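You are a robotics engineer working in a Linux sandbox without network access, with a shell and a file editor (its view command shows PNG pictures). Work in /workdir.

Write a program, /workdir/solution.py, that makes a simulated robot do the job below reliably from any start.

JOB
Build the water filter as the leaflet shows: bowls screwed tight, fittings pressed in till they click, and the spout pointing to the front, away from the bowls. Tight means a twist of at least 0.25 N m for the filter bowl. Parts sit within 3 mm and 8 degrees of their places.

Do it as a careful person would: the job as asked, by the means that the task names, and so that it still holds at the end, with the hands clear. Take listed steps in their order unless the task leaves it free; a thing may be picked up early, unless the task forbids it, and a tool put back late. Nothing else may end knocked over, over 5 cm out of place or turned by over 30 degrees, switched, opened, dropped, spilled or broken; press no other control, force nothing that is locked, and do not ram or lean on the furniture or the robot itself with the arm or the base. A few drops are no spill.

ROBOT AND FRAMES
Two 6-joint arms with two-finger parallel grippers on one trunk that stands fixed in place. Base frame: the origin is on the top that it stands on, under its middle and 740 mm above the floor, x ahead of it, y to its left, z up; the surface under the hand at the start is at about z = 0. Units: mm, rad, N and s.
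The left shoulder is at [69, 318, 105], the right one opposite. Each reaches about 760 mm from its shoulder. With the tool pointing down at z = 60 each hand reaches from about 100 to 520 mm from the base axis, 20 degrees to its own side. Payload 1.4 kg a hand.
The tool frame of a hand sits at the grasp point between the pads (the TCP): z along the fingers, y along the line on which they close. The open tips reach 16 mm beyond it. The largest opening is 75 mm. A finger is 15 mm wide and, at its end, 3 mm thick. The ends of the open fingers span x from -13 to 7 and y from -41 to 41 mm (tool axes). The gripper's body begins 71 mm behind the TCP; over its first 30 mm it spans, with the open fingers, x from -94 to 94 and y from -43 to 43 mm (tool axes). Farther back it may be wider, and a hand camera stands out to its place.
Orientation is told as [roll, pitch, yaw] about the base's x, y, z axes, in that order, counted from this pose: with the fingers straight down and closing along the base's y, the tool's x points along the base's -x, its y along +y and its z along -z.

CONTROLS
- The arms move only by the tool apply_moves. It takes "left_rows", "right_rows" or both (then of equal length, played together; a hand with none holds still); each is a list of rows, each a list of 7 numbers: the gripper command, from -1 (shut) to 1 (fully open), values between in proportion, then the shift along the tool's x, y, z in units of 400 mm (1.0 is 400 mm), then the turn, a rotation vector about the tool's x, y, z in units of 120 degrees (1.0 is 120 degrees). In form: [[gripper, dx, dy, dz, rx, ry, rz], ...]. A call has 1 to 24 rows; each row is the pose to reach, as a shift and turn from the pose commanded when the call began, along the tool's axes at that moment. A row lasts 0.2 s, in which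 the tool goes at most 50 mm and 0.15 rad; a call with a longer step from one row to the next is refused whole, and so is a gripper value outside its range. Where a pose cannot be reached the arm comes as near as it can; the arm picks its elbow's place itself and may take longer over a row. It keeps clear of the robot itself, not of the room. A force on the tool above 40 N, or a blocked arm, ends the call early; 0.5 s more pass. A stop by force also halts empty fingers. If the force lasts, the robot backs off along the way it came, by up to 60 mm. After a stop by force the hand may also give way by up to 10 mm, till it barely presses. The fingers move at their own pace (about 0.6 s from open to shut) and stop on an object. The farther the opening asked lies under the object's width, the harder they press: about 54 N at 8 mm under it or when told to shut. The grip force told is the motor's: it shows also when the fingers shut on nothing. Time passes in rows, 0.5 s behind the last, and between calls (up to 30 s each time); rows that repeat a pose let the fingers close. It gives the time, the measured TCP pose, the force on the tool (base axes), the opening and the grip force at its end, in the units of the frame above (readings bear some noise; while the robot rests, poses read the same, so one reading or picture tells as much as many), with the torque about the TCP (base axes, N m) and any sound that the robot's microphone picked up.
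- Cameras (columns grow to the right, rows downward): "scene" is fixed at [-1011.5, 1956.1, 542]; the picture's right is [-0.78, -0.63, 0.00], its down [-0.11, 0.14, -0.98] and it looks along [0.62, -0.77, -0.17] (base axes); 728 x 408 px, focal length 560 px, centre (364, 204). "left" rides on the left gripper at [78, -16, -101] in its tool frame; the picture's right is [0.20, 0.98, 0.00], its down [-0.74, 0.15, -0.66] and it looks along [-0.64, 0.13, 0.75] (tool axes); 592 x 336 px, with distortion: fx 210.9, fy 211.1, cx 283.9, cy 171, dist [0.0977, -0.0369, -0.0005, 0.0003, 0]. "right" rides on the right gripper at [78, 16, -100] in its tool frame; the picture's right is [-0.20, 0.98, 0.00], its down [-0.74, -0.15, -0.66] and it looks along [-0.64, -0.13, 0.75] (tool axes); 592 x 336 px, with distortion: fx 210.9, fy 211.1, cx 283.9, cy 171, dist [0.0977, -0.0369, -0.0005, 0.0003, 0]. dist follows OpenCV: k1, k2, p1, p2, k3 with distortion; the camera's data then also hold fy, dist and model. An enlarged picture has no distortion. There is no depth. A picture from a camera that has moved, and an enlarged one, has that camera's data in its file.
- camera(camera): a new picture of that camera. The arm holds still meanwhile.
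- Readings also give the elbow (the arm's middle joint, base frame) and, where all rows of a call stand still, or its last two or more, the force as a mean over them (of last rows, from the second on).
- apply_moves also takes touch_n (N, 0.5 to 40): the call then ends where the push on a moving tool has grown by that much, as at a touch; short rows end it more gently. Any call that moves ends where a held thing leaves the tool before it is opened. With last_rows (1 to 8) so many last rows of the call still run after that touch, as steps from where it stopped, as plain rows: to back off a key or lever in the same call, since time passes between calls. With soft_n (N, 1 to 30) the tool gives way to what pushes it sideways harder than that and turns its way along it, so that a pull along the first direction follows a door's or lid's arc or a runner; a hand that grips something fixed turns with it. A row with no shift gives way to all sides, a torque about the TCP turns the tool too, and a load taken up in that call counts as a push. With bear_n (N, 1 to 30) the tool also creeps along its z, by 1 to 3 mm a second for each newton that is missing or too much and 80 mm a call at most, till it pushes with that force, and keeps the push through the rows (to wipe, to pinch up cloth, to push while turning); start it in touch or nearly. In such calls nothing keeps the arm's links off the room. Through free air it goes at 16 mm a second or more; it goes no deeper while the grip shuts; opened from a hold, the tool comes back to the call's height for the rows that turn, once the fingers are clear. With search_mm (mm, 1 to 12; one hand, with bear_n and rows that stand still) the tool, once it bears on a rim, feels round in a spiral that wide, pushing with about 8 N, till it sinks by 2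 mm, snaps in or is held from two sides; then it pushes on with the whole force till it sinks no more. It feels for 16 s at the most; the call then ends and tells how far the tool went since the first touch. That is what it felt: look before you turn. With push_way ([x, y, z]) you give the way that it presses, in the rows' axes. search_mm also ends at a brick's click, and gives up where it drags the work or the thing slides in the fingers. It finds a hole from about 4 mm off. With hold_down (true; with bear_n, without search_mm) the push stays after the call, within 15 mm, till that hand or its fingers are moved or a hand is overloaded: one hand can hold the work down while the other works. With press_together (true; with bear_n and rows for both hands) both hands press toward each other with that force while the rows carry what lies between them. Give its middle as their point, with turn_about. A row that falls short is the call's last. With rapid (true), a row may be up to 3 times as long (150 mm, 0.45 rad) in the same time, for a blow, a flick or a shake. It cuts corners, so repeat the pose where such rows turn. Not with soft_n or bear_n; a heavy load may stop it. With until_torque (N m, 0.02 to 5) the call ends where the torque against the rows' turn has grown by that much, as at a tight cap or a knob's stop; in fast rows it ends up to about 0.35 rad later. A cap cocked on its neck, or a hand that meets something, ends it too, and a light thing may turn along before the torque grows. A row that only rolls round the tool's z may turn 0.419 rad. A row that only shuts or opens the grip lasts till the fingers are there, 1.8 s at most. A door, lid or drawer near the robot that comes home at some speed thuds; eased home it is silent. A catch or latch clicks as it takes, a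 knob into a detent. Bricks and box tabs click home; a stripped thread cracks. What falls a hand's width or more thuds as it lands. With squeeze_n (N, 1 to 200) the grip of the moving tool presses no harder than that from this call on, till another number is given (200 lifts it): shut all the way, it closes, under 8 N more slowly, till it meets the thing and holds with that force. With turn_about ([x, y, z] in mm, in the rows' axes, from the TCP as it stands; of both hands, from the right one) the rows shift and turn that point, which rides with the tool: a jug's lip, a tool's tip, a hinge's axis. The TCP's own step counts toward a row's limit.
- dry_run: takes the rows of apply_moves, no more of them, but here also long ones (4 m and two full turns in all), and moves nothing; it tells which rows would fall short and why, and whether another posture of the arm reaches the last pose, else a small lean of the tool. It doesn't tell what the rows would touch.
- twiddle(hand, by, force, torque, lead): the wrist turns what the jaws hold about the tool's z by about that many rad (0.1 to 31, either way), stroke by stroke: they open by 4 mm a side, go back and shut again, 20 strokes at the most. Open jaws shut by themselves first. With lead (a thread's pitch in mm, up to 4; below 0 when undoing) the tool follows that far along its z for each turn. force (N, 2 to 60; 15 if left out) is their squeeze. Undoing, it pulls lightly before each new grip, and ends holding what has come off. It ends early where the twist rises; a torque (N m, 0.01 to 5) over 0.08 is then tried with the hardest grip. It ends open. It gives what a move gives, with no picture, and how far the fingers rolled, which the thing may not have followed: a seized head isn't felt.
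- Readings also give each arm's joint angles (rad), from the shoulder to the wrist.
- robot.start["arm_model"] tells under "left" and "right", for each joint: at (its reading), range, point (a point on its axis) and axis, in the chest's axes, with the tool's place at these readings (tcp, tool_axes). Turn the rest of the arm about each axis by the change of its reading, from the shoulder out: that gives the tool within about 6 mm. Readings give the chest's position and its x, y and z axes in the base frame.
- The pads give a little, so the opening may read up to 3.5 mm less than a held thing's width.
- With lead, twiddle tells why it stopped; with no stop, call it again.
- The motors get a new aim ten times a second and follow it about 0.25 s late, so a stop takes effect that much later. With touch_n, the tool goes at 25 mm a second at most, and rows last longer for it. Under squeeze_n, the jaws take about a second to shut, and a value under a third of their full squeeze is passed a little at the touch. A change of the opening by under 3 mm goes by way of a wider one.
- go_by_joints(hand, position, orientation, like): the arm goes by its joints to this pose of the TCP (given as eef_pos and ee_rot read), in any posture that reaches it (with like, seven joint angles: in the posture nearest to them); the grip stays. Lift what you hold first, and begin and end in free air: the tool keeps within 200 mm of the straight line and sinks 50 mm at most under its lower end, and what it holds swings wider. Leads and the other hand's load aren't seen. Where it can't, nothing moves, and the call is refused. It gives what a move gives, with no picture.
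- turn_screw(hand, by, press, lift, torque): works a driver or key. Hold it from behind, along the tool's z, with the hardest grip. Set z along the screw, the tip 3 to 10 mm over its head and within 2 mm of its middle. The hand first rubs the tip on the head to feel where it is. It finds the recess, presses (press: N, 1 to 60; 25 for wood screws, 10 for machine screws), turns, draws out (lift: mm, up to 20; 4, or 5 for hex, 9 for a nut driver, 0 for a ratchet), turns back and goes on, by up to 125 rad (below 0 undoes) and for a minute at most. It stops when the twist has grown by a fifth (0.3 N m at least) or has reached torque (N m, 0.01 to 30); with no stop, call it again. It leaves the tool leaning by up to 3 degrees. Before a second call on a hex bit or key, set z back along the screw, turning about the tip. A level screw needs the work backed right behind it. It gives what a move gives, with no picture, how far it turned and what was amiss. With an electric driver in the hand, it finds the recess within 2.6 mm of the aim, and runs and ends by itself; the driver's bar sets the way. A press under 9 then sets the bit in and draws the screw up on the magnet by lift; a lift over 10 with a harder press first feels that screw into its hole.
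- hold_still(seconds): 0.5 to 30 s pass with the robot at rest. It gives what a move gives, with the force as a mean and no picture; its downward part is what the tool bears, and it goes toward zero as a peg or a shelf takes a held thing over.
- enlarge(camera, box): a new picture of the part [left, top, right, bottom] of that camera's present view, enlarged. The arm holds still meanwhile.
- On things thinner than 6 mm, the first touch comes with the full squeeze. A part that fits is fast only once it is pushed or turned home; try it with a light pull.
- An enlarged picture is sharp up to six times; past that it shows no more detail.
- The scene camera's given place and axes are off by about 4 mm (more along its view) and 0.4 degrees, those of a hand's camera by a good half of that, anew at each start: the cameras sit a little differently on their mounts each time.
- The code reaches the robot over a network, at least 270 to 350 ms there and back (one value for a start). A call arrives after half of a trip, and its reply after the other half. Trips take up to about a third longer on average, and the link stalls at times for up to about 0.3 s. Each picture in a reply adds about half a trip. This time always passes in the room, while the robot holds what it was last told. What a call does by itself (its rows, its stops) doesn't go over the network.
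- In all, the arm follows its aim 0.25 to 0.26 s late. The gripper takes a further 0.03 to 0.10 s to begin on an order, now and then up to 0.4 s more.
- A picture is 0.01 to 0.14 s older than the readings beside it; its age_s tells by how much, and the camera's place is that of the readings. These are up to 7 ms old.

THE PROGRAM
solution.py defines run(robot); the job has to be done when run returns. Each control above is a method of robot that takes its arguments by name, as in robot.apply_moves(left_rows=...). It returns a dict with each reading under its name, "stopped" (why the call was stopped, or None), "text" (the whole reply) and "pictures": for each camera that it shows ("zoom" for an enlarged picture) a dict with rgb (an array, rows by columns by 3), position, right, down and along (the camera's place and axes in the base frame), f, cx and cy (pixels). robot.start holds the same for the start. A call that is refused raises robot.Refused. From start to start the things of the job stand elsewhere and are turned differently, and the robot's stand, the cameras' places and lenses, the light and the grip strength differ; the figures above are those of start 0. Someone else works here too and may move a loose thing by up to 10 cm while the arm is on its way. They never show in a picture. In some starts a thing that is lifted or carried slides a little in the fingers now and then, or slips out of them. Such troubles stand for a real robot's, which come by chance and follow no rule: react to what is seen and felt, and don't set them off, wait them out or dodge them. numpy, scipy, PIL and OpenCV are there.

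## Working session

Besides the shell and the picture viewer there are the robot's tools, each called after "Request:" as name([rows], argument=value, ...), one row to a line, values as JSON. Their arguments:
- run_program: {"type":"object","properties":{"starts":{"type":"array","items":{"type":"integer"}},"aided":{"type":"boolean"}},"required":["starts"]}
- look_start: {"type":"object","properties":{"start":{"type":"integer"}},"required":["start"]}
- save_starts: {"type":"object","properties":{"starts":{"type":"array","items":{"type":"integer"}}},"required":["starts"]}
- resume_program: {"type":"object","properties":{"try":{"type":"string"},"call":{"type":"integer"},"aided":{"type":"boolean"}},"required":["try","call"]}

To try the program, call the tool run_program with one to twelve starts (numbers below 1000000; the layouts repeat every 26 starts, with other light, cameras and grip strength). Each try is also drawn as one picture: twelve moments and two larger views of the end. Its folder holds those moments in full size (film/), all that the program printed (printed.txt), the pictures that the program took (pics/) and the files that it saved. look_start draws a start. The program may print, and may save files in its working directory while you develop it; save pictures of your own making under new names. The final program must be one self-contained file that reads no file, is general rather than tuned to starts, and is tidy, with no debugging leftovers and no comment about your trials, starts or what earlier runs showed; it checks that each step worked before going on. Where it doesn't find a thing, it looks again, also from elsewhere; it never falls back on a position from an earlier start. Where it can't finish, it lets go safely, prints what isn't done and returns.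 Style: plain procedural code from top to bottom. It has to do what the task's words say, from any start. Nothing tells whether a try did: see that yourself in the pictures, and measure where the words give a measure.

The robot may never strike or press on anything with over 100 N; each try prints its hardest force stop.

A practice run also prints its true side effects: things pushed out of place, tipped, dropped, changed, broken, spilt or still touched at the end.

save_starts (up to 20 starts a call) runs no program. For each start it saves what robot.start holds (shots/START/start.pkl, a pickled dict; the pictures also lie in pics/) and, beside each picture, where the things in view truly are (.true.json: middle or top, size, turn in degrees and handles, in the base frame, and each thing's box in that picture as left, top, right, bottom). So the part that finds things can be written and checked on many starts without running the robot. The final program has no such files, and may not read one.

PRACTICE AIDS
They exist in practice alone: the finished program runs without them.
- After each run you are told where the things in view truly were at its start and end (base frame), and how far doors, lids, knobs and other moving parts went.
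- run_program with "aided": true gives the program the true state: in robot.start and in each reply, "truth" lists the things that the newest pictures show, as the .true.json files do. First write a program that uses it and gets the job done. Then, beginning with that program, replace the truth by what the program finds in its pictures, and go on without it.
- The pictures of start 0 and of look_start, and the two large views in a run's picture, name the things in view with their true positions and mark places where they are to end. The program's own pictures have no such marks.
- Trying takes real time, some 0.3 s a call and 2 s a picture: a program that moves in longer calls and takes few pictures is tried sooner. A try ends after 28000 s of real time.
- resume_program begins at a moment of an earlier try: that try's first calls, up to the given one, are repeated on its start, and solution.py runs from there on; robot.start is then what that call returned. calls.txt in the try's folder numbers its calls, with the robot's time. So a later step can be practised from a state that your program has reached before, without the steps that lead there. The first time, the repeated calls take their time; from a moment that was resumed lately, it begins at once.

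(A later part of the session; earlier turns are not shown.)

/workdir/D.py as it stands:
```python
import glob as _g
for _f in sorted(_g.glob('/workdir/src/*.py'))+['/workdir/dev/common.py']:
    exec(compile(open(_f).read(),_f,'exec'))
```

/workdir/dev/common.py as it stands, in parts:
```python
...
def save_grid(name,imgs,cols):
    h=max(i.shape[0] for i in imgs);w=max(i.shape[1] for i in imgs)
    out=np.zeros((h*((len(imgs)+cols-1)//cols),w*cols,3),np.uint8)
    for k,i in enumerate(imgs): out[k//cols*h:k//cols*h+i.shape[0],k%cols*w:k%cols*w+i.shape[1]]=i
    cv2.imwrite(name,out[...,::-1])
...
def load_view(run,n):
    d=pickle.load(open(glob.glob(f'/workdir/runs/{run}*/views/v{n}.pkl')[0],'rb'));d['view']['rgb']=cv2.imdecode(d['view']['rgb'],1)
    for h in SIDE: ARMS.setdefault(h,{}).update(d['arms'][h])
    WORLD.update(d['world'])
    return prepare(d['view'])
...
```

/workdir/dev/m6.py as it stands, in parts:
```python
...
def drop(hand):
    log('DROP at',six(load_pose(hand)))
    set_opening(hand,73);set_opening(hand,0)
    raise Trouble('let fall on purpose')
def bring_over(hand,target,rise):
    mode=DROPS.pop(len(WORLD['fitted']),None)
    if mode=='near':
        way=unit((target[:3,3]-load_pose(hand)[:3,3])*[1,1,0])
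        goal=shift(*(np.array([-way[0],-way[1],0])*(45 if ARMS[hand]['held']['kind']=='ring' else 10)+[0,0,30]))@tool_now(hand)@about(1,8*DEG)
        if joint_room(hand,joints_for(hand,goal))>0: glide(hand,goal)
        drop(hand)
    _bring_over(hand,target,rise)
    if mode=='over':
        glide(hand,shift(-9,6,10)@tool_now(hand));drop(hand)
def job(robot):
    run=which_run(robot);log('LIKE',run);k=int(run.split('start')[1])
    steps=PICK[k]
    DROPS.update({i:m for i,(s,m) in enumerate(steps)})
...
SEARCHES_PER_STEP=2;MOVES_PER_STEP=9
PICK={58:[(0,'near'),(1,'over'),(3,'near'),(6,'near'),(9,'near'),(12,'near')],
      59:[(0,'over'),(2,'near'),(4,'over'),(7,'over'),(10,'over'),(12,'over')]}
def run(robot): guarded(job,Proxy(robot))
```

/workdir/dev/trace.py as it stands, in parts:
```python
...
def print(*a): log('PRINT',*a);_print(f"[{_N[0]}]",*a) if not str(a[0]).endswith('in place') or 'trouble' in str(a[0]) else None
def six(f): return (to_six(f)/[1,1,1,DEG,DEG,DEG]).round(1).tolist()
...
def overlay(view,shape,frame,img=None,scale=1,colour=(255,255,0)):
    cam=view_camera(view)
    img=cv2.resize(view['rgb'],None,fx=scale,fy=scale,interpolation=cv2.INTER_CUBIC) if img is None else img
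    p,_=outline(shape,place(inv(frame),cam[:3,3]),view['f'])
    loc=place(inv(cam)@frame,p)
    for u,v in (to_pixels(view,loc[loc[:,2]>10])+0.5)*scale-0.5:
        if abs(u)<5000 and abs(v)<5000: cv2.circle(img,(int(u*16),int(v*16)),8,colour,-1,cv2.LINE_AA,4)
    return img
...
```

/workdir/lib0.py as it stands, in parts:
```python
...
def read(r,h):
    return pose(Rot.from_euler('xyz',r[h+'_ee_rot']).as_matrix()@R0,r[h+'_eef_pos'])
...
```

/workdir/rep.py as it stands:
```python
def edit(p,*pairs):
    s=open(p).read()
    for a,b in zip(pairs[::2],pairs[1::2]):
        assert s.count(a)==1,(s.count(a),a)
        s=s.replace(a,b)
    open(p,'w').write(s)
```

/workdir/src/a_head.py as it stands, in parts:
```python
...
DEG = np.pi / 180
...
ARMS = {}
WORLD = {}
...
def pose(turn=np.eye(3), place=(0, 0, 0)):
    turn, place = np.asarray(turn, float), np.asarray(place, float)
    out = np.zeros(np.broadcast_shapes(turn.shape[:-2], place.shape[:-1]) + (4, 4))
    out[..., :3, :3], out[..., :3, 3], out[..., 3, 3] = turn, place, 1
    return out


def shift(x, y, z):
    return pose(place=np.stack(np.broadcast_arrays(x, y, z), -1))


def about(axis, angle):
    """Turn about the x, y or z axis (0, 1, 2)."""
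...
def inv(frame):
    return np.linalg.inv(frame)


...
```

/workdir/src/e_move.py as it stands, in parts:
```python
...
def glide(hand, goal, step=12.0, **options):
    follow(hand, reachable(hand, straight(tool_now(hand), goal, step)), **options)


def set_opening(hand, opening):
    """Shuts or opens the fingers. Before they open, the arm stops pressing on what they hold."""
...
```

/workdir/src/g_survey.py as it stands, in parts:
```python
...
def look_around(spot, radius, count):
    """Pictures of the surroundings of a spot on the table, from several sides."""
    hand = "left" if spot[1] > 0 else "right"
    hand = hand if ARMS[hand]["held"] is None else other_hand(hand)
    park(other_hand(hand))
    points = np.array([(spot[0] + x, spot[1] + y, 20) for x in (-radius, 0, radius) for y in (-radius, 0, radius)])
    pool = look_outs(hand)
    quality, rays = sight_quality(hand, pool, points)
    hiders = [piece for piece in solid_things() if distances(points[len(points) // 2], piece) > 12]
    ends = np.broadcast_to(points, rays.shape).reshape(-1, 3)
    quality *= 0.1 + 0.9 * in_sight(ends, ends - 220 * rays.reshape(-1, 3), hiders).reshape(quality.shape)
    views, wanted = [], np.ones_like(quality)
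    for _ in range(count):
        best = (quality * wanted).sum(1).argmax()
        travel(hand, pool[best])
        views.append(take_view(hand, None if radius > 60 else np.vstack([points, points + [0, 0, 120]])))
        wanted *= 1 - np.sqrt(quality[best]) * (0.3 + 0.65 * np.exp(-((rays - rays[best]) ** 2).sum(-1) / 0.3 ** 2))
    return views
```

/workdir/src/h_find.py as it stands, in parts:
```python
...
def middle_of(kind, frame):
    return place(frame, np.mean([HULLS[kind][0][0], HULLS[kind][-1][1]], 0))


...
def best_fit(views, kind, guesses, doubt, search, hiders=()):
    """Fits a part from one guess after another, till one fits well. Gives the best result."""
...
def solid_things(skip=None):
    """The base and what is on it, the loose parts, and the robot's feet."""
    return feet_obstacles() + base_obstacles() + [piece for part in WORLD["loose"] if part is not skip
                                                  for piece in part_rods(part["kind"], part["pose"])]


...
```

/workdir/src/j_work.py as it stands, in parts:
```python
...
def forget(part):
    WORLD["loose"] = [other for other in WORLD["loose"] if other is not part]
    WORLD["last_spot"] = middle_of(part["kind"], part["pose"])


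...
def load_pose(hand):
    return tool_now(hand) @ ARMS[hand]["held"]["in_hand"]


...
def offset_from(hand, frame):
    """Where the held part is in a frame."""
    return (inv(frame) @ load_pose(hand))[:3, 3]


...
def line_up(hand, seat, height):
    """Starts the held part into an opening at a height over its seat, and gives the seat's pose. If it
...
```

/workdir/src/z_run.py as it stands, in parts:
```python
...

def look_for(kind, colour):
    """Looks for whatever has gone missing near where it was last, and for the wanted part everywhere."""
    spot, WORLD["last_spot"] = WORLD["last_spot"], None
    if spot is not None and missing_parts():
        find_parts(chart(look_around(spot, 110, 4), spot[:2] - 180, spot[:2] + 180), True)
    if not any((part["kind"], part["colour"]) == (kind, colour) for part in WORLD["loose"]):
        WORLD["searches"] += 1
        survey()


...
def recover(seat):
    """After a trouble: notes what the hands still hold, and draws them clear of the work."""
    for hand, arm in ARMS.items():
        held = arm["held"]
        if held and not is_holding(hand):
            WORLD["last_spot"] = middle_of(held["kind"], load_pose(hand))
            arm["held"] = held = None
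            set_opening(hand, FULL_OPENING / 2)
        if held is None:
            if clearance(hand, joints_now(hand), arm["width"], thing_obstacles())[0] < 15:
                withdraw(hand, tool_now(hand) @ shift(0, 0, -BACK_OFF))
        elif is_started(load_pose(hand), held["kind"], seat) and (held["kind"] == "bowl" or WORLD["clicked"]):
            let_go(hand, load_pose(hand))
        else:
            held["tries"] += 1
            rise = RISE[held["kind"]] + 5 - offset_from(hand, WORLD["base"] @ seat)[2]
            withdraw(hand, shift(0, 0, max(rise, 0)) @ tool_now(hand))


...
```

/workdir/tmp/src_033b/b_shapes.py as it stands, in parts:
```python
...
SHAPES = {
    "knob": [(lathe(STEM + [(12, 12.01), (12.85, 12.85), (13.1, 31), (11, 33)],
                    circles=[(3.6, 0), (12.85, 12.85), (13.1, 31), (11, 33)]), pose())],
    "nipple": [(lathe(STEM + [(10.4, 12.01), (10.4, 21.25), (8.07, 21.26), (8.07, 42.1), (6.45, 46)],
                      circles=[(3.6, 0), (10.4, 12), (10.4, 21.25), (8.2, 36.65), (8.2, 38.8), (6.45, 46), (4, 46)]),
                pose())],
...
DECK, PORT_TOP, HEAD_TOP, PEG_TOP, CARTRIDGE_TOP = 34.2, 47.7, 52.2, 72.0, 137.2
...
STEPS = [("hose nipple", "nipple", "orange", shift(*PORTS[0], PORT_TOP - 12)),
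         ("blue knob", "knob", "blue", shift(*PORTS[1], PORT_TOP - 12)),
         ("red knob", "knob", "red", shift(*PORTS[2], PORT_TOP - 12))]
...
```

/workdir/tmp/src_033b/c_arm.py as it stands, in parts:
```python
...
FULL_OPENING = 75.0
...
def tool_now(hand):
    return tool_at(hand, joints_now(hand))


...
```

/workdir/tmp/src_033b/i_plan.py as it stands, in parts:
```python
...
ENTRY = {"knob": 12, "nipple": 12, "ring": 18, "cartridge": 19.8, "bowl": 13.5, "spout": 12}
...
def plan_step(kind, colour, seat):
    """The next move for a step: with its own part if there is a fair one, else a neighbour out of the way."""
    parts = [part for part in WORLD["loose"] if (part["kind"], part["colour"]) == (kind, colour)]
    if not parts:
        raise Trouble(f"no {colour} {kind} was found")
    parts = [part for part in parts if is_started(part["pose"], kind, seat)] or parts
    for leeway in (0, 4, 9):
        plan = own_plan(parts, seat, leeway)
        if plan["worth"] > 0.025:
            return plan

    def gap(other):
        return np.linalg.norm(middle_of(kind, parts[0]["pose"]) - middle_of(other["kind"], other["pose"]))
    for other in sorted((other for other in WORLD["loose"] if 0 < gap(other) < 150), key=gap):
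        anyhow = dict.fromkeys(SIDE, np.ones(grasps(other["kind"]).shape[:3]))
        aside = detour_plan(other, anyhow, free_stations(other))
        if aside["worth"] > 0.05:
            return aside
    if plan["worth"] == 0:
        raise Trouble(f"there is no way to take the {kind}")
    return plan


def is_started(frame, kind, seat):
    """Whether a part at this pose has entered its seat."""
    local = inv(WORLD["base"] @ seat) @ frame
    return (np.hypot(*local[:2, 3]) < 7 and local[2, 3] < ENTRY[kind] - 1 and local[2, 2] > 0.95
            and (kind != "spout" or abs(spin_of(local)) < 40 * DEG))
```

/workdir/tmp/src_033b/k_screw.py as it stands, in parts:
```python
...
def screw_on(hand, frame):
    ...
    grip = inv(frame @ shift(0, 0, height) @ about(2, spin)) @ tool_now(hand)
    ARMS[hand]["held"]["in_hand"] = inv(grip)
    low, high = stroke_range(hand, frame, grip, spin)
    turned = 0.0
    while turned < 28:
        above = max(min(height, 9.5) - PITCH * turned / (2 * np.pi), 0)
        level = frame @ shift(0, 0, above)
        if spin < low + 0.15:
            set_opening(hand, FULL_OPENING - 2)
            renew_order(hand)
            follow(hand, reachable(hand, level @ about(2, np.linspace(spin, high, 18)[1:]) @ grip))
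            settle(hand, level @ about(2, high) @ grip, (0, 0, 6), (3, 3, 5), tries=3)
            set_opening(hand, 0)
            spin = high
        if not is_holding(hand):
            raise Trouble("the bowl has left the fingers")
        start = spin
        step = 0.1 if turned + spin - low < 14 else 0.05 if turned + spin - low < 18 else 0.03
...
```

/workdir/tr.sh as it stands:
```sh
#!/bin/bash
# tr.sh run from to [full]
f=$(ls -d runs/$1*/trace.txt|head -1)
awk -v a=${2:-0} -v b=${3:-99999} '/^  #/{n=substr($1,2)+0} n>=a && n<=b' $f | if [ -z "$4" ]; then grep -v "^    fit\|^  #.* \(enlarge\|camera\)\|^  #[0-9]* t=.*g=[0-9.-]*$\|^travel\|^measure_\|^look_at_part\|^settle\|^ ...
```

View /workdir/tmp/v.png

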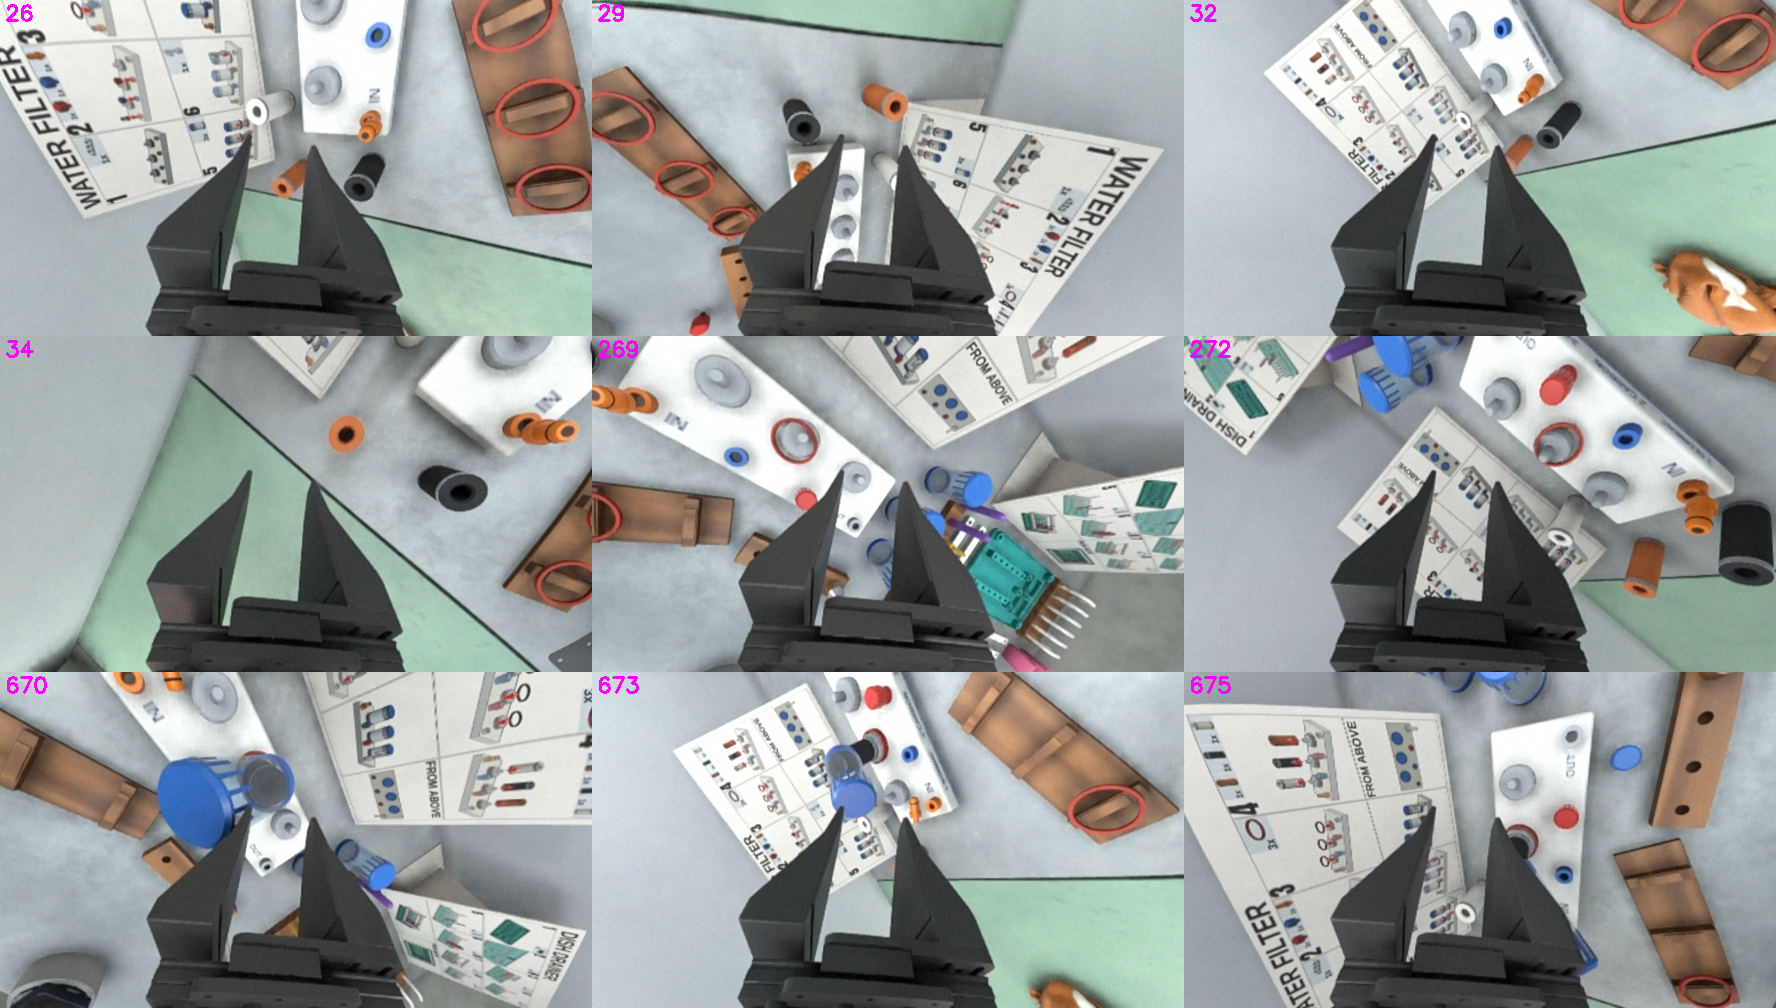

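```bash
cd /workdir; python3 - <<'E'
from rep import edit
edit('src/z_run.py',
'''def look_for(kind, colour):
    """Looks for whatever has gone missing near where it was last, and for the wanted part everywhere."""
''','''def look_below(part):
    """A part that left the fingers over its seat may perch there, straight below where it was held."""
    kind = part["kind"]
    views = look_around(middle_of(kind, part["pose"]), 50, 2)
    falls = shift(0, 0, -np.arange(0, part["pose"][2, 3] - DECK + 4, 5))
    result = best_fit(views, kind, falls @ part["pose"], (5, 5, 5, 0.15, 0.15, 0.1), 4, solid_things(part))
    if result["score"] > 0.42:
        part["pose"] = result["pose"]
    else:
        forget(part)


def look_for(kind, colour):
    """Looks for whatever has gone missing near where it was last, and for the wanted part everywhere."""
    for part in [part for part in WORLD["loose"] if part.pop("fallen", False)]:
        look_below(part)
''',
'''            WORLD["last_spot"] = middle_of(held["kind"], load_pose(hand))
''','''            WORLD["last_spot"] = middle_of(held["kind"], load_pose(hand))
            if np.hypot(*offset_from(hand, WORLD["base"] @ seat)[:2]) < 25:
                WORLD["loose"].append(dict(held, pose=load_pose(hand), fallen=True))
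''',
'''            set_opening(hand, FULL_OPENING / 2)
''','''            set_opening(hand, FULL_OPENING - 2)
''')
edit('src/g_survey.py',
'''    points = np.array([(spot[0] + x, spot[1] + y, 20) for x in (-radius, 0, radius) for y in (-radius, 0, radius)])
''','''    points = np.array([(spot[0] + x, spot[1] + y, np.clip(spot[2] - 50, 20, 100))
                       for x in (-radius, 0, radius) for y in (-radius, 0, radius)])
''')
edit('dev/m6.py','''PICK={58:[(0,'near'),(1,'over'),(3,'near'),(6,'near'),(9,'near'),(12,'near')],
      59:[(0,'over'),(2,'near'),(4,'over'),(7,'over'),(10,'over'),(12,'over')]}''','''PICK={59:[(0,'over'),(4,'over')],58:[(7,None),(10,'over')],72:[(3,'near'),(4,None),(5,None)],75:[(1,'seat'),(6,'seat')]}''',
'''    if mode=='over':
        glide(hand,shift(-9,6,10)@tool_now(hand));drop(hand)
''','''    if mode=='over':
        glide(hand,shift(-9,6,10)@tool_now(hand));drop(hand)
    if mode=='seat':
        line_up(hand,STEPS[len(WORLD['fitted'])][3],ENTRY[ARMS[hand]['held']['kind']]);drop(hand)
''',
'''    set_opening(hand,73);set_opening(hand,0)
''','''    set_opening(hand,73);ARMS[hand]['width']=0
''','''*(45 if ARMS''','''*(75 if ARMS''')
E
grep -n "look_around(" src/*.py | cut -c1-170; ./build.sh dev/trace.py dev/m6.py
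```

```text
src/g_survey.py:180:def look_around(spot, radius, count):
src/h_find.py:214:        views = look_around(spot, 50, 2)
src/z_run.py:42:    views = look_around(WORLD["base"][:3, 3], 150, 3)
src/z_run.py:58:    views = look_around(middle_of(kind, part["pose"]), 50, 2)
src/z_run.py:73:        find_parts(chart(look_around(spot, 110, 4), spot[:2] - 180, spot[:2] + 180), True)
src/z_run.py:98:        views = (look_around(middle_of(kind, expected), 50, 2) if from_above
```

```bash
cd /workdir; python3 - <<'E'
from rep import edit
edit('src/z_run.py','look_around(spot, 110, 4)','look_around(spot * [1, 1, 0], 110, 4)')
E
./build.sh dev/trace.py dev/m6.py
```

```text
(no output)
```

Request:
run_program(starts=[59,58,72,75])

```text
start 59: the program ran to its end; ended at 373 s after 193 calls; force stops 0; side effects: none; picture: runs/036_start59/film.png
truly, at the start (base frame, mm): filter base middle [397.0, 110.0, 36.0], turned -91.0 degrees; seal ring middle [189.0, 319.0, 23.0], turned 112.0 degrees; sediment cartridge middle [505.0, 220.0, 43.0], turned 80.0 degrees; seal ring middle [222.0, 239.0, 23.0], turned 112.0 degrees; carbon cartridge middle [362.0, 319.0, 43.0], turned -14.0 degrees; seal ring middle [254.0, 160.0, 23.0], turned 112.0 degrees; ceramic cartridge middle [480.0, 341.0, 43.0], turned 108.0 degrees; filter bowl middle [326.0, -117.0, 54.0], turned 67.0 degrees; filter bowl middle [414.0, -100.0, 54.0], turned 91.0 degrees; filter bowl middle [505.0, -137.0, 54.0], turned 97.0 degrees; hose nipple middle [498.0, -59.0, 23.0], turned -16.0 degrees; blue knob middle [301.0, 10.0, 17.0], turned 149.0 degrees; red knob middle [164.0, -51.0, 17.0], turned 124.0 degrees; spout middle [237.0, -84.0, 73.0], turned -3.0 degrees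; corner post middle [410.0, -210.0, 50.0], turned 90.0 degrees; short rail middle [396.0, -313.0, 7.0], turned 0.0 degrees
truly, at the end (base frame, mm): filter base middle [397.0, 110.0, 36.0], turned -91.0 degrees; seal ring middle [189.0, 319.0, 23.0], turned 112.0 degrees; sediment cartridge middle [505.0, 220.0, 43.0], turned 80.0 degrees; seal ring middle [418.0, 110.0, 42.0], turned 71.0 degrees; carbon cartridge middle [362.0, 319.0, 43.0], turned -14.0 degrees; seal ring middle [419.0, 110.0, 37.0], turned 43.0 degrees; ceramic cartridge middle [480.0, 341.0, 43.0], turned 108.0 degrees; filter bowl middle [326.0, -117.0, 54.0], turned 67.0 degrees; filter bowl middle [414.0, -100.0, 54.0], turned 91.0 degrees; filter bowl middle [505.0, -137.0, 54.0], turned 97.0 degrees; hose nipple middle [360.0, 243.0, 59.0], turned 44.0 degrees; blue knob middle [301.0, 10.0, 17.0], turned 149.0 degrees; red knob middle [164.0, -51.0, 17.0], turned 124.0 degrees; spout middle [237.0, -84.0, 73.0], turned -3.0 degrees; long rail middle [267.0, -510.0, 7.0], turned -90.0 degrees; long rail middle [219.0, -510.0, 7.0], turned -90.0 degrees
[21] trouble: let fall on purpose
[65] trouble: let fall on purpose
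[143] trouble: the ring doesn't go in
[163] trouble: the ring doesn't sit right

start 58: the program ran to its end; ended at 420 s after 164 calls; force stops 0; side effects: none; picture: runs/036_start58/film.png
truly, at the start (base frame, mm): filter base middle [406.0, 220.0, 36.0], turned -90.0 degrees; seal ring middle [246.0, 441.0, 23.0], turned 90.0 degrees; sediment cartridge middle [168.0, 425.0, 43.0], turned 171.0 degrees; seal ring middle [246.0, 355.0, 23.0], turned 90.0 degrees; carbon cartridge middle [484.0, 474.0, 43.0], turned -83.0 degrees; seal ring middle [246.0, 269.0, 23.0], turned 90.0 degrees; ceramic cartridge middle [374.0, 450.0, 43.0], turned -112.0 degrees; filter bowl middle [321.0, -35.0, 54.0], turned 95.0 degrees; filter bowl middle [402.0, -14.0, 54.0], turned 162.0 degrees; filter bowl middle [493.0, -2.0, 54.0], turned 111.0 degrees; hose nipple middle [505.0, 312.0, 23.0], turned 152.0 degrees; blue knob middle [313.0, 203.0, 17.0], turned -104.0 degrees; red knob middle [506.0, 207.0, 17.0], turned -141.0 degrees; spout middle [232.0, 28.0, 73.0], turned 0.0 degrees; short rail middle [396.0, -213.0, 7.0], turned 0.0 degrees; drip tray middle [411.0, -410.0, 11.0], turned -90.0 degrees
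truly, at the end (base frame, mm): filter base middle [406.0, 220.0, 36.0], turned -90.0 degrees; seal ring middle [246.0, 441.0, 23.0], turned 90.0 degrees; sediment cartridge middle [168.0, 425.0, 43.0], turned 171.0 degrees; seal ring middle [246.0, 355.0, 23.0], turned 90.0 degrees; carbon cartridge middle [429.0, 220.0, 95.0], turned -117.0 degrees; seal ring middle [245.0, 268.0, 23.0], turned 89.0 degrees; ceramic cartridge middle [374.0, 450.0, 43.0], turned -112.0 degrees; filter bowl middle [428.0, 220.0, 93.0], turned 104.0 degrees; filter bowl middle [402.0, -14.0, 54.0], turned 162.0 degrees; filter bowl middle [288.0, 148.0, 27.0], turned -10.0 degrees; hose nipple middle [505.0, 312.0, 23.0], turned 152.0 degrees; blue knob middle [333.0, 159.0, 13.0], turned 180.0 degrees; red knob middle [506.0, 207.0, 17.0], turned -141.0 degrees; spout middle [232.0, 28.0, 73.0], turned 0.0 degrees; plate hoop middle [352.0, -658.0, 47.0], turned 0.0 degrees; plate hoop middle [388.0, -658.0, 47.0], turned 0.0 degrees
[43] trouble: let fall on purpose

start 72: the program ran to its end; ended at 218 s after 111 calls; force stops 0; side effects: none; picture: runs/036_start72/film.png
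truly, at the start (base frame, mm): filter base middle [361.0, 50.0, 36.0], turned -98.0 degrees; seal ring middle [204.0, 295.0, 23.0], turned 87.0 degrees; sediment cartridge middle [397.0, 289.0, 43.0], turned -80.0 degrees; seal ring middle [199.0, 209.0, 23.0], turned 87.0 degrees; carbon cartridge middle [303.0, 336.0, 43.0], turned 141.0 degrees; seal ring middle [195.0, 124.0, 23.0], turned 87.0 degrees; ceramic cartridge middle [120.0, 34.0, 43.0], turned -176.0 degrees; filter bowl middle [264.0, -195.0, 54.0], turned 86.0 degrees; filter bowl middle [363.0, -187.0, 54.0], turned 96.0 degrees; filter bowl middle [436.0, -158.0, 54.0], turned 89.0 degrees; hose nipple middle [129.0, -104.0, 23.0], turned -132.0 degrees; blue knob middle [246.0, 33.0, 17.0], turned 134.0 degrees; red knob middle [83.0, -65.0, 17.0], turned -170.0 degrees; spout middle [188.0, -130.0, 73.0], turned 0.0 degrees; glass peg middle [404.0, -260.0, 60.0], turned 93.0 degrees; corner post middle [360.0, -260.0, 50.0], turned 90.0 degrees
truly, at the end (base frame, mm): filter base middle [361.0, 50.0, 36.0], turned -98.0 degrees; seal ring middle [382.0, 47.0, 37.0], turned 9.0 degrees; sediment cartridge middle [397.0, 289.0, 43.0], turned -80.0 degrees; seal ring middle [394.0, 134.0, 37.0], turned 39.0 degrees; carbon cartridge middle [303.0, 336.0, 43.0], turned 141.0 degrees; seal ring middle [371.0, -41.0, 37.0], turned -10.0 degrees; ceramic cartridge middle [120.0, 34.0, 43.0], turned -176.0 degrees; filter bowl middle [264.0, -195.0, 54.0], turned 86.0 degrees; filter bowl middle [363.0, -187.0, 54.0], turned 96.0 degrees; filter bowl middle [436.0, -158.0, 54.0], turned 89.0 degrees; hose nipple middle [129.0, -104.0, 23.0], turned -132.0 degrees; blue knob middle [246.0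, 33.0, 17.0], turned 134.0 degrees; red knob middle [83.0, -65.0, 17.0], turned -170.0 degrees; spout middle [188.0, -130.0, 73.0], turned 0.0 degrees; long rail middle [217.0, -560.0, 7.0], turned -90.0 degrees; orange t-shirt middle [255.0, 695.0, 22.0], its own corners (two of the hem, then the upper outer ends) [[288.0, 715.0, 6.0], [307.0, 704.0, 2.0], [235.0, 748.0, 3.0], [326.0, 647.0, 1.0]], the middle of its top edge [212.0, 678.0, 5.0], 25% lying open
[17] trouble: let fall on purpose

start 75: the program ran to its end; ended at 180 s after 95 calls; force stops 0; side effects: none; picture: runs/036_start75/film.png
truly, at the start (base frame, mm): filter base middle [386.0, 139.0, 36.0], turned -85.0 degrees; seal ring middle [228.0, 350.0, 23.0], turned 99.0 degrees; sediment cartridge middle [479.0, 360.0, 43.0], turned -165.0 degrees; seal ring middle [241.0, 265.0, 23.0], turned 99.0 degrees; carbon cartridge middle [501.0, 223.0, 43.0], turned -21.0 degrees; seal ring middle [254.0, 180.0, 23.0], turned 99.0 degrees; ceramic cartridge middle [338.0, 360.0, 43.0], turned -75.0 degrees; filter bowl middle [331.0, -118.0, 54.0], turned 107.0 degrees; filter bowl middle [415.0, -80.0, 54.0], turned 80.0 degrees; filter bowl middle [525.0, -144.0, 54.0], turned 98.0 degrees; blue knob middle [122.0, 55.0, 17.0], turned 7.0 degrees; red knob middle [205.0, -124.0, 17.0], turned -100.0 degrees; spout middle [257.0, -66.0, 73.0], turned 10.0 degrees; corner post middle [410.0, -210.0, 50.0], turned 90.0 degrees; short rail middle [396.0, -313.0, 7.0], turned 0.0 degrees; short rail middle [396.0, -266.0, 7.0], turned 0.0 degrees
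truly, at the end (base frame, mm): filter base middle [386.0, 139.0, 36.0], turned -85.0 degrees; seal ring middle [228.0, 350.0, 23.0], turned 99.0 degrees; sediment cartridge middle [400.0, 229.0, 95.0], turned -140.0 degrees; seal ring middle [241.0, 265.0, 23.0], turned 99.0 degrees; carbon cartridge middle [501.0, 223.0, 43.0], turned -21.0 degrees; seal ring middle [254.0, 180.0, 23.0], turned 99.0 degrees; ceramic cartridge middle [338.0, 360.0, 43.0], turned -75.0 degrees; filter bowl middle [331.0, -118.0, 54.0], turned 107.0 degrees; filter bowl middle [415.0, -80.0, 54.0], turned 80.0 degrees; filter bowl middle [525.0, -144.0, 54.0], turned 98.0 degrees; blue knob middle [342.0, 179.0, 53.0], turned 92.0 degrees; red knob middle [205.0, -124.0, 17.0], turned -100.0 degrees; spout middle [257.0, -66.0, 73.0], turned 10.0 degrees; plate hoop middle [316.0, -758.0, 47.0], turned 0.0 degrees; cutlery cup middle [240.0, -725.0, 40.0], turned -90.0 degrees; long rail middle [267.0, -510.0, 7.0], turned -90.0 degrees
[24] trouble: let fall on purpose
[68] trouble: let fall on purpose
```

```bash
cd /workdir; for r in 59 58 72 75; do echo == $r; grep "PRINT\|^DROP\|^PLAN\|^MATCH\|Trace\|^END" runs/036_start$r/trace.txt | tr -s ' ' | cut -c1-150; done
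```

```text
== 59
PLAN nipple orange nipple 0.67 left lean 35 z 40 from [500.6 -58.7 -1.8] station None
DROP at [354.7, 248.5, 73.9, -0.6, -0.5, 79.1]
PRINT trouble: let fall on purpose
PLAN nipple orange nipple 0.77 left lean 13 z 41 from [355.5 250.3 47.3] station None
PRINT hose nipple: in place
PLAN ring red ring 0.66 left lean 13 z 13 from [255.2 159.8 20.6] station None
DROP at [413.5, 115.7, 95.3, 0.4, 0.0, -71.2]
PRINT trouble: let fall on purpose
PLAN ring red ring 0.62 left lean 13 z 13 from [221.8 239.1 19. ] station None
PRINT trouble: the ring doesn't go in
PRINT trouble: the ring doesn't sit right
PLAN ring red ring 0.53 left lean 13 z 13 from [420.5 109.2 39.8] station None
PRINT seal ring 2: in place
END t= 373.1 cpu 29 00:51:58
== 58
PLAN cartridge black cartridge 0.82 left lean 20 z 66 from [486.2 474.8 -1. ] station None
PRINT carbon cartridge: in place
PLAN bowl blue bowl 0.58 left lean 58 z 75 from [492.8 -2.4 -0.9] station None
DROP at [416.9, 228.8, 161.1, 0.4, -0.1, 50.5]
PRINT trouble: let fall on purpose
MATCH bowl 0.026 [272.7 56.9 28.4]
PLAN bowl blue bowl 0.63 left lean 43 z 75 from [320.9 -34.3 -1.2] station None
PRINT bowl 2: in place
END t= 419.5 cpu 17 00:53:35
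== 72
PLAN ring red ring 0.66 left lean 13 z 13 from [195.1 123.9 19.9] station None
DROP at [120.7, 119.4, 81.3, -0.0, 7.2, -0.1]
PRINT trouble: let fall on purpose
MATCH ring 0.229 [120. 119.5 1.2]
PLAN ring red ring 0.72 left lean 13 z 13 from [200.2 210.1 19.6] station None
PRINT seal ring 1: in place
PLAN ring red ring 0.62 left lean 13 z 13 from [205.3 296.4 19.1] station None
PRINT seal ring 2: in place
PLAN ring red ring 0.22 right lean 13 z 16 from [120. 119.6 -1.1] station None
PRINT seal ring 3: in place
END t= 217.9 cpu 13 00:46:18
== 75
PLAN knob blue knob 0.82 left lean 20 z 28 from [121.7 54.5 1. ] station None
DROP at [341.6, 181.0, 39.4, 1.9, 0.9, 85.5]
PRINT trouble: let fall on purpose
PLAN knob blue knob 0.89 left lean 28 z 27 from [342.7 179.5 37.8] station None
PRINT blue knob: in place
PLAN cartridge white cartridge 0.82 left lean 20 z 66 from [480.3 359.9 -0.1] station None
DROP at [398.8, 229.6, 66.1, -0.1, 1.1, 25.4]
PRINT trouble: let fall on purpose
PLAN cartridge white cartridge 0.90 left lean 28 z 66 from [400.4 229.1 52.4] station None
PRINT sediment cartridge: in place
END t= 179.9 cpu 10 00:45:03
```

```bash
cd /workdir; ./tr.sh 036_start59 64 90 full | grep -v "^travel\|  #" | cut -c1-120 | head -24; cat > t29.py <<'E'
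from D import *
run='036_start59'
ns=sorted(n for n in (int(f.split('/v')[-1][:-4]) for f in glob.glob(f'/workdir/runs/{run}/views/v*.pkl')) if 65<n<80)[:2]
vs=[load_view(run,n) for n in ns];print(ns)
part=[p for p in WORLD['loose'] if p['kind']=='ring' and p['pose'][2,3]>60][0]
seat=WORLD['base']@STEPS[4][3];imgs=[]
for tilt in (0,.3):
  for a in range(0,360,90 if tilt else 360):
    g=seat@shift(0,0,8)@about(2,a*DEG)@about(0,tilt)
    r=best_fit(vs,'ring',[g],(5,5,5,.15,.15,.1),4,solid_things(part));print(tilt,a,'%.2f'%r['score'],r['count'],six(inv(seat)@r['pose'])[:3],np.arccos(r['pose'][2,2])/DEG)
    if not imgs or r['score']>best: best=r['score'];imgs=[overlay(v,SHAPES['ring'],r['pose']) for v in vs]
save_grid('tmp/v.png',imgs,2)
E
python3 t29.py
```

```text
PRINT trouble: let fall on purpose
recover
withdraw left
CHECKPOINT 68 ring red
look_around 50 2
    fit 2v 1b s=0.12 n=337 d=[4.9,3.4,4.5,9.4,-14.3,-0.1]
    fit 2v 1b s=0.12 n=342 d=[-1.2,1.3,1.7,-0.6,1.5,-0.1]
    fit 2v 1b s=0.13 n=329 d=[6.1,0.7,-2.6,-3.7,-7.6,-0.2]
    fit 2v 1b s=0.14 n=327 d=[0.2,-0.4,-0.6,-0.6,1,-0.3]
    fit 2v 1b s=0.09 n=327 d=[3.3,1,1,-1.5,-5.8,-0]
    fit 2v 1b s=0.12 n=328 d=[2.7,0.4,0.4,1.1,-6.7,0.4]
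    fit 2v 1b s=0.13 n=320 d=[-2,-3.3,-6,-8.4,-1.9,-0]
    fit 2v 1b s=0.14 n=313 d=[-0.2,-0.2,-1.1,-2.2,-1.4,-0]
    fit 2v 1b s=0.16 n=312 d=[-0.7,-3.5,-7.9,-15.9,13.1,0.7]
    fit 2v 1b s=0.18 n=308 d=[1.5,-0.3,-2.8,-7,-1.6,1.1]
    fit 2v 1b s=0.31 n=293 d=[2.8,-0.6,-14,12.7,9.4,-0.2]
    fit 2v 1b s=0.31 n=284 d=[-0.3,0.1,-1.4,2.3,2.2,-0]
    fit 2v 1b s=0.32 n=290 d=[2.3,-1,-12.7,13.2,3.2,-0.7]
    fit 2v 1b s=0.37 n=260 d=[0.2,0.1,-1,1.1,1.3,0]
    fit 2v 1b s=0.40 n=287 d=[2,-0,-8.8,8,4.2,-0.3]
    fit 2v 1b s=0.40 n=259 d=[0.2,-0,-0.8,1,-0.2,-0]
    fit 2v 1b s=0.38 n=286 d=[1.9,-0.6,-7,1.2,2.4,0.1]
    fit 2v 1b s=0.42 n=242 d=[0.2,-0.2,-1.1,-1,1.4,0.1]
    fit 2v 1b s=0.45 n=264 d=[2,-0.7,-5.4,-4.4,-7.4,0.8]
[71, 73]
0 0 0.48 188 [-5.0, -5.4, 9.3] 11.257565256573908
0.3 0 0.46 208 [-4.2, -3.9, 7.0] 13.764001040293056
0.3 90 0.33 178 [-2.9, -2.5, 5.9] 26.06240431092473
0.3 180 0.43 184 [-5.0, -5.4, 7.9] 24.62982372776411
0.3 270 0.47 222 [-5.0, -4.7, 9.5] 4.253956171852822
```

View /workdir/tmp/v.png

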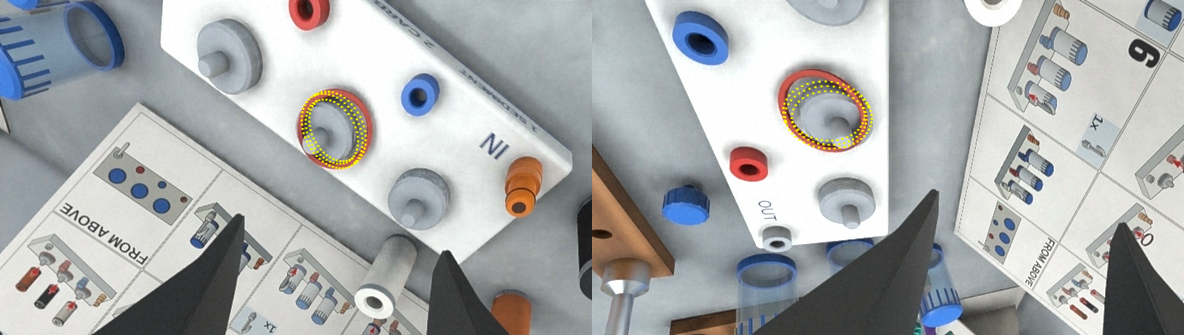

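```bash
cd /workdir; python3 - <<'E'
from rep import edit
edit('src/z_run.py',
'''    falls = shift(0, 0, -np.arange(0, part["pose"][2, 3] - DECK + 4, 5))
    result = best_fit(views, kind, falls @ part["pose"], (5, 5, 5, 0.15, 0.15, 0.1), 4, solid_things(part))
''','''    falls = shift(0, 0, -np.arange(0, max(part["pose"][2, 3] - DECK, 0) + 4, 5))
    turns = about(2, np.arange(0, 360, 45) * DEG)
    doubt, hiders = (5, 5, 5, 0.15, 0.15, 0.1), solid_things(part)
    level = best_fit(views, kind, falls @ part["pose"], doubt, 4, hiders)["pose"]
    level = pose(part["pose"][:3, :3], level[:3, 3])
    result = best_fit(views, kind, [level, *(level @ turns @ about(0, 0.4) @ inv(turns))], doubt, 4, hiders)
''')
edit('src/z_run.py','''    level = best_fit(views, kind, falls @ part["pose"], doubt, 4, hiders)["pose"]
    level = pose(part["pose"][:3, :3], level[:3, 3])
    result = best_fit(views, kind, [level, *(level @ turns @ about(0, 0.4) @ inv(turns))], doubt, 4, hiders)
''','''    fallen = best_fit(views, kind, falls @ part["pose"], doubt, 4, hiders)["pose"]
    cocked = pose(part["pose"][:3, :3], fallen[:3, 3]) @ turns @ about(0, 0.4) @ inv(turns)
    result = best_fit(views, kind, [fallen, *cocked], doubt, 4, hiders)
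''',
'''            if np.hypot(*offset_from(hand, WORLD["base"] @ seat)[:2]) < 25:
''','''            if is_over(load_pose(hand), seat):
''')
edit('src/i_plan.py','''if is_started(part["pose"], kind, seat)] or parts''','''if is_over(part["pose"], seat)] or parts''',
'''def is_started(frame, kind, seat):''','''def is_over(frame, seat):
    return np.hypot(*(inv(WORLD["base"] @ seat) @ frame)[:2, 3]) < 25


def is_started(frame, kind, seat):''')
E
cat > t29.py <<'E'
from D import *
run='036_start59'
vs=[load_view(run,n) for n in (71,73)]
part=[p for p in WORLD['loose'] if p['kind']=='ring' and p['pose'][2,3]>60][0]
look_around=lambda *a:vs
_b=best_fit
def best_fit(*a):
    r=_b(*a);print('%.2f'%r['score'],six(inv(WORLD['base']@STEPS[4][3])@r['pose'])[:3],np.arccos(r['pose'][2,2])/DEG);return r
look_below(part)
save_grid('tmp/v.png',[overlay(v,SHAPES['ring'],part['pose']) for v in vs],2)
E
python3 t29.py
```

```text
Traceback (most recent call last):
  File "/workdir/t29.py", line 9, in <module>
    look_below(part)
    ~~~~~~~~~~^^^^^^
  File "/workdir/src/z_run.py", line 58, in look_below
    views = look_around(middle_of(kind, part["pose"]), 50, 2)
  File "/workdir/src/g_survey.py", line 188, in look_around
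    quality, rays = sight_quality(hand, pool, points)
                    ~~~~~~~~~~~~~^^^^^^^^^^^^^^^^^^^^
  File "/workdir/src/g_survey.py", line 144, in sight_quality
    shown = cv2.erode(open_pixels(arm["lens"], hand, arm["width"], arm["lens"]["rgb"].shape[:2]),
                                  ~~~^^^^^^^^
KeyError: 'lens'
```

View /workdir/tmp/v.png

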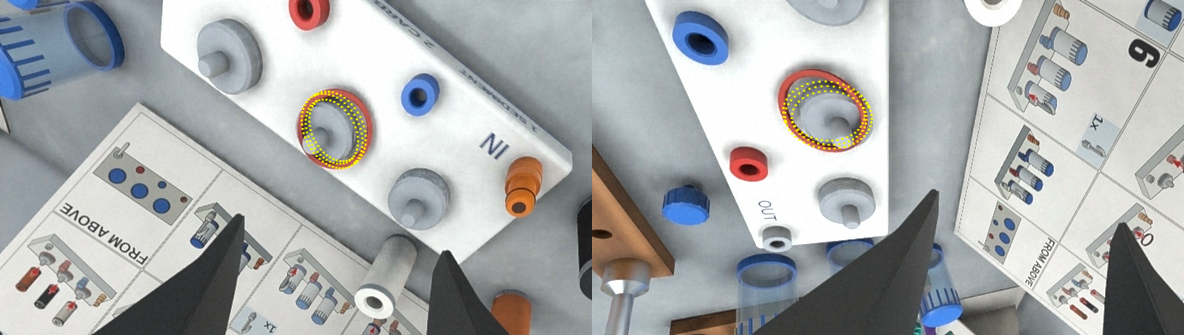

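```bash
cd /workdir; cat > t29.py <<'E'
import D
from D import *
run='036_start59'
vs=[load_view(run,n) for n in (71,73)]
part=[p for p in WORLD['loose'] if p['kind']=='ring' and p['pose'][2,3]>60][0]
D.look_around=lambda *a:vs
_b=best_fit
def bf(*a):
    r=_b(*a);print('%.2f'%r['score'],six(inv(WORLD['base']@STEPS[4][3])@r['pose'])[:3],np.arccos(r['pose'][2,2])/DEG);return r
D.best_fit=bf
look_below(part)
save_grid('tmp/v.png',[overlay(v,SHAPES['ring'],part['pose']) for v in vs],2)
E
python3 t29.py
```

```text
0.58 [-5.7, -7.2, 9.5] 16.25181994650518
0.57 [-5.8, -7.2, 9.8] 17.238971547792
```

View /workdir/tmp/v.png

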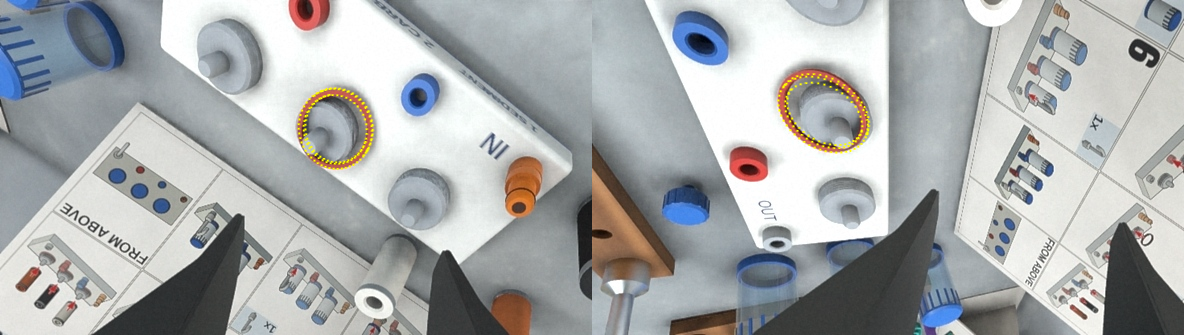

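```bash
cd /workdir; python3 - <<'E'
from rep import edit
edit('src/z_run.py',
'''    turns = about(2, np.arange(0, 360, 45) * DEG)
    doubt, hiders = (5, 5, 5, 0.15, 0.15, 0.1), solid_things(part)
    fallen = best_fit(views, kind, falls @ part["pose"], doubt, 4, hiders)["pose"]
    cocked = pose(part["pose"][:3, :3], fallen[:3, 3]) @ turns @ about(0, 0.4) @ inv(turns)
    result = best_fit(views, kind, [fallen, *cocked], doubt, 4, hiders)
''','''    result = best_fit(views, kind, falls @ part["pose"], (5, 5, 5, 0.15, 0.15, 0.1), 4, solid_things(part))
''')
E
./build.sh; python3 -m pyflakes solution.py 2>&1 | head; awk 'length>120{print FILENAME": "FNR": "length}' src/*.py | wc -l; awk 'length>120{print FILENAME":"FNR": "$0}' src/*.py; python3 - <<'E'
import re,ast
s=open('/workdir/solution.py').read();t=ast.parse(s)
names=[n.name for n in t.body if isinstance(n,(ast.FunctionDef,ast.ClassDef))]
for n in t.body:
    if isinstance(n,ast.Assign):
        names+=[x.id for tg in n.targets for x in ast.walk(tg) if isinstance(x,ast.Name)]
used=[x.id for x in ast.walk(t) if isinstance(x,ast.Name) and isinstance(x.ctx,ast.Load)]
print('unused',[n for n in names if n not in used])
print([ (m.start(), s[m.end():m.end()+40]) for m in re.finditer(r'\n{4,}',s)], [s[m.end():m.end()+30] for m in re.finditer(r'[^\n]\n\n?(?=def |# -----)',s)])
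E
```

```text
python3.13: No module named pyflakes
9
src/b_shapes.py:34:     "spout": [(lathe(STEM + [(13.6, 12.01), (13.6, 36.5), (6, 44.5)], circles=[(13.6, 12), (13.6, 36.5), (6, 44.5)]), pose()),
src/d_clear.py:107:     return out + [piece for part in WORLD["loose"] if part is not skip for piece in part_rods(part["kind"], part["pose"])]
src/d_clear.py:111: GUARDED_FINGER = np.array([(0, 2.5, 9, 8), (-3, 5.5, -34, 14), (-3, 12.5, -60, 14), (-38, 12.5, -62, 16), (-78, 13.5, -58, 15)])
src/e_move.py:194:                     follow(hand, free[a] + eased[:, None] * (free[b] - free[a]), rest=3 if b == 1 else 0, learn=0.8 * (b == 1))
src/h_find.py:16:     "spout": [(shift(0, 0, 7), 24)] + [(shift(-65, 0, 15) @ about(1, 94.5 * DEG) @ about(2, a), 48) for a in (0, np.pi)],
src/h_find.py:36:                 cv2.fillConvexPoly(mask, cv2.convexHull(np.clip(to_pixels(view, local), -9999, 9999).astype(np.int32)), 0)
src/h_find.py:259:         stands = [block(shift(x, across[0, j], 0) @ slope @ shift(60, 0, 155), (62, width / 2 + 5, 165)) for x in feet[i:]]
src/i_plan.py:128:     return [frame for frame in frames if is_free("spout", frame @ shift(0, 0, 2), base_obstacles()[len(PORTS) + 1:], -8)]
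src/j_work.py:8: LARGE_SLIDES = [(along, swing) for along in (8, -8) for swing in (0, 0.17, -0.17)] + [(16, 0), (-16, 0), (0, 0.36), (0, -0.36)]
unused ['run']
[(75450, '# --------------------------------------')] ['def pose(turn=np.eye(3), place', 'def lathe(outer, inner=(), cir', 'def finger_balls():\n    balls ', 'def take_readings(reply):\n    ', 'def camera_pose(picture):\n    ', 'def is_inside(body, points):\n ', 'def colour_spots(view, colour,', 'def measure_seat(views, seat, ']
```

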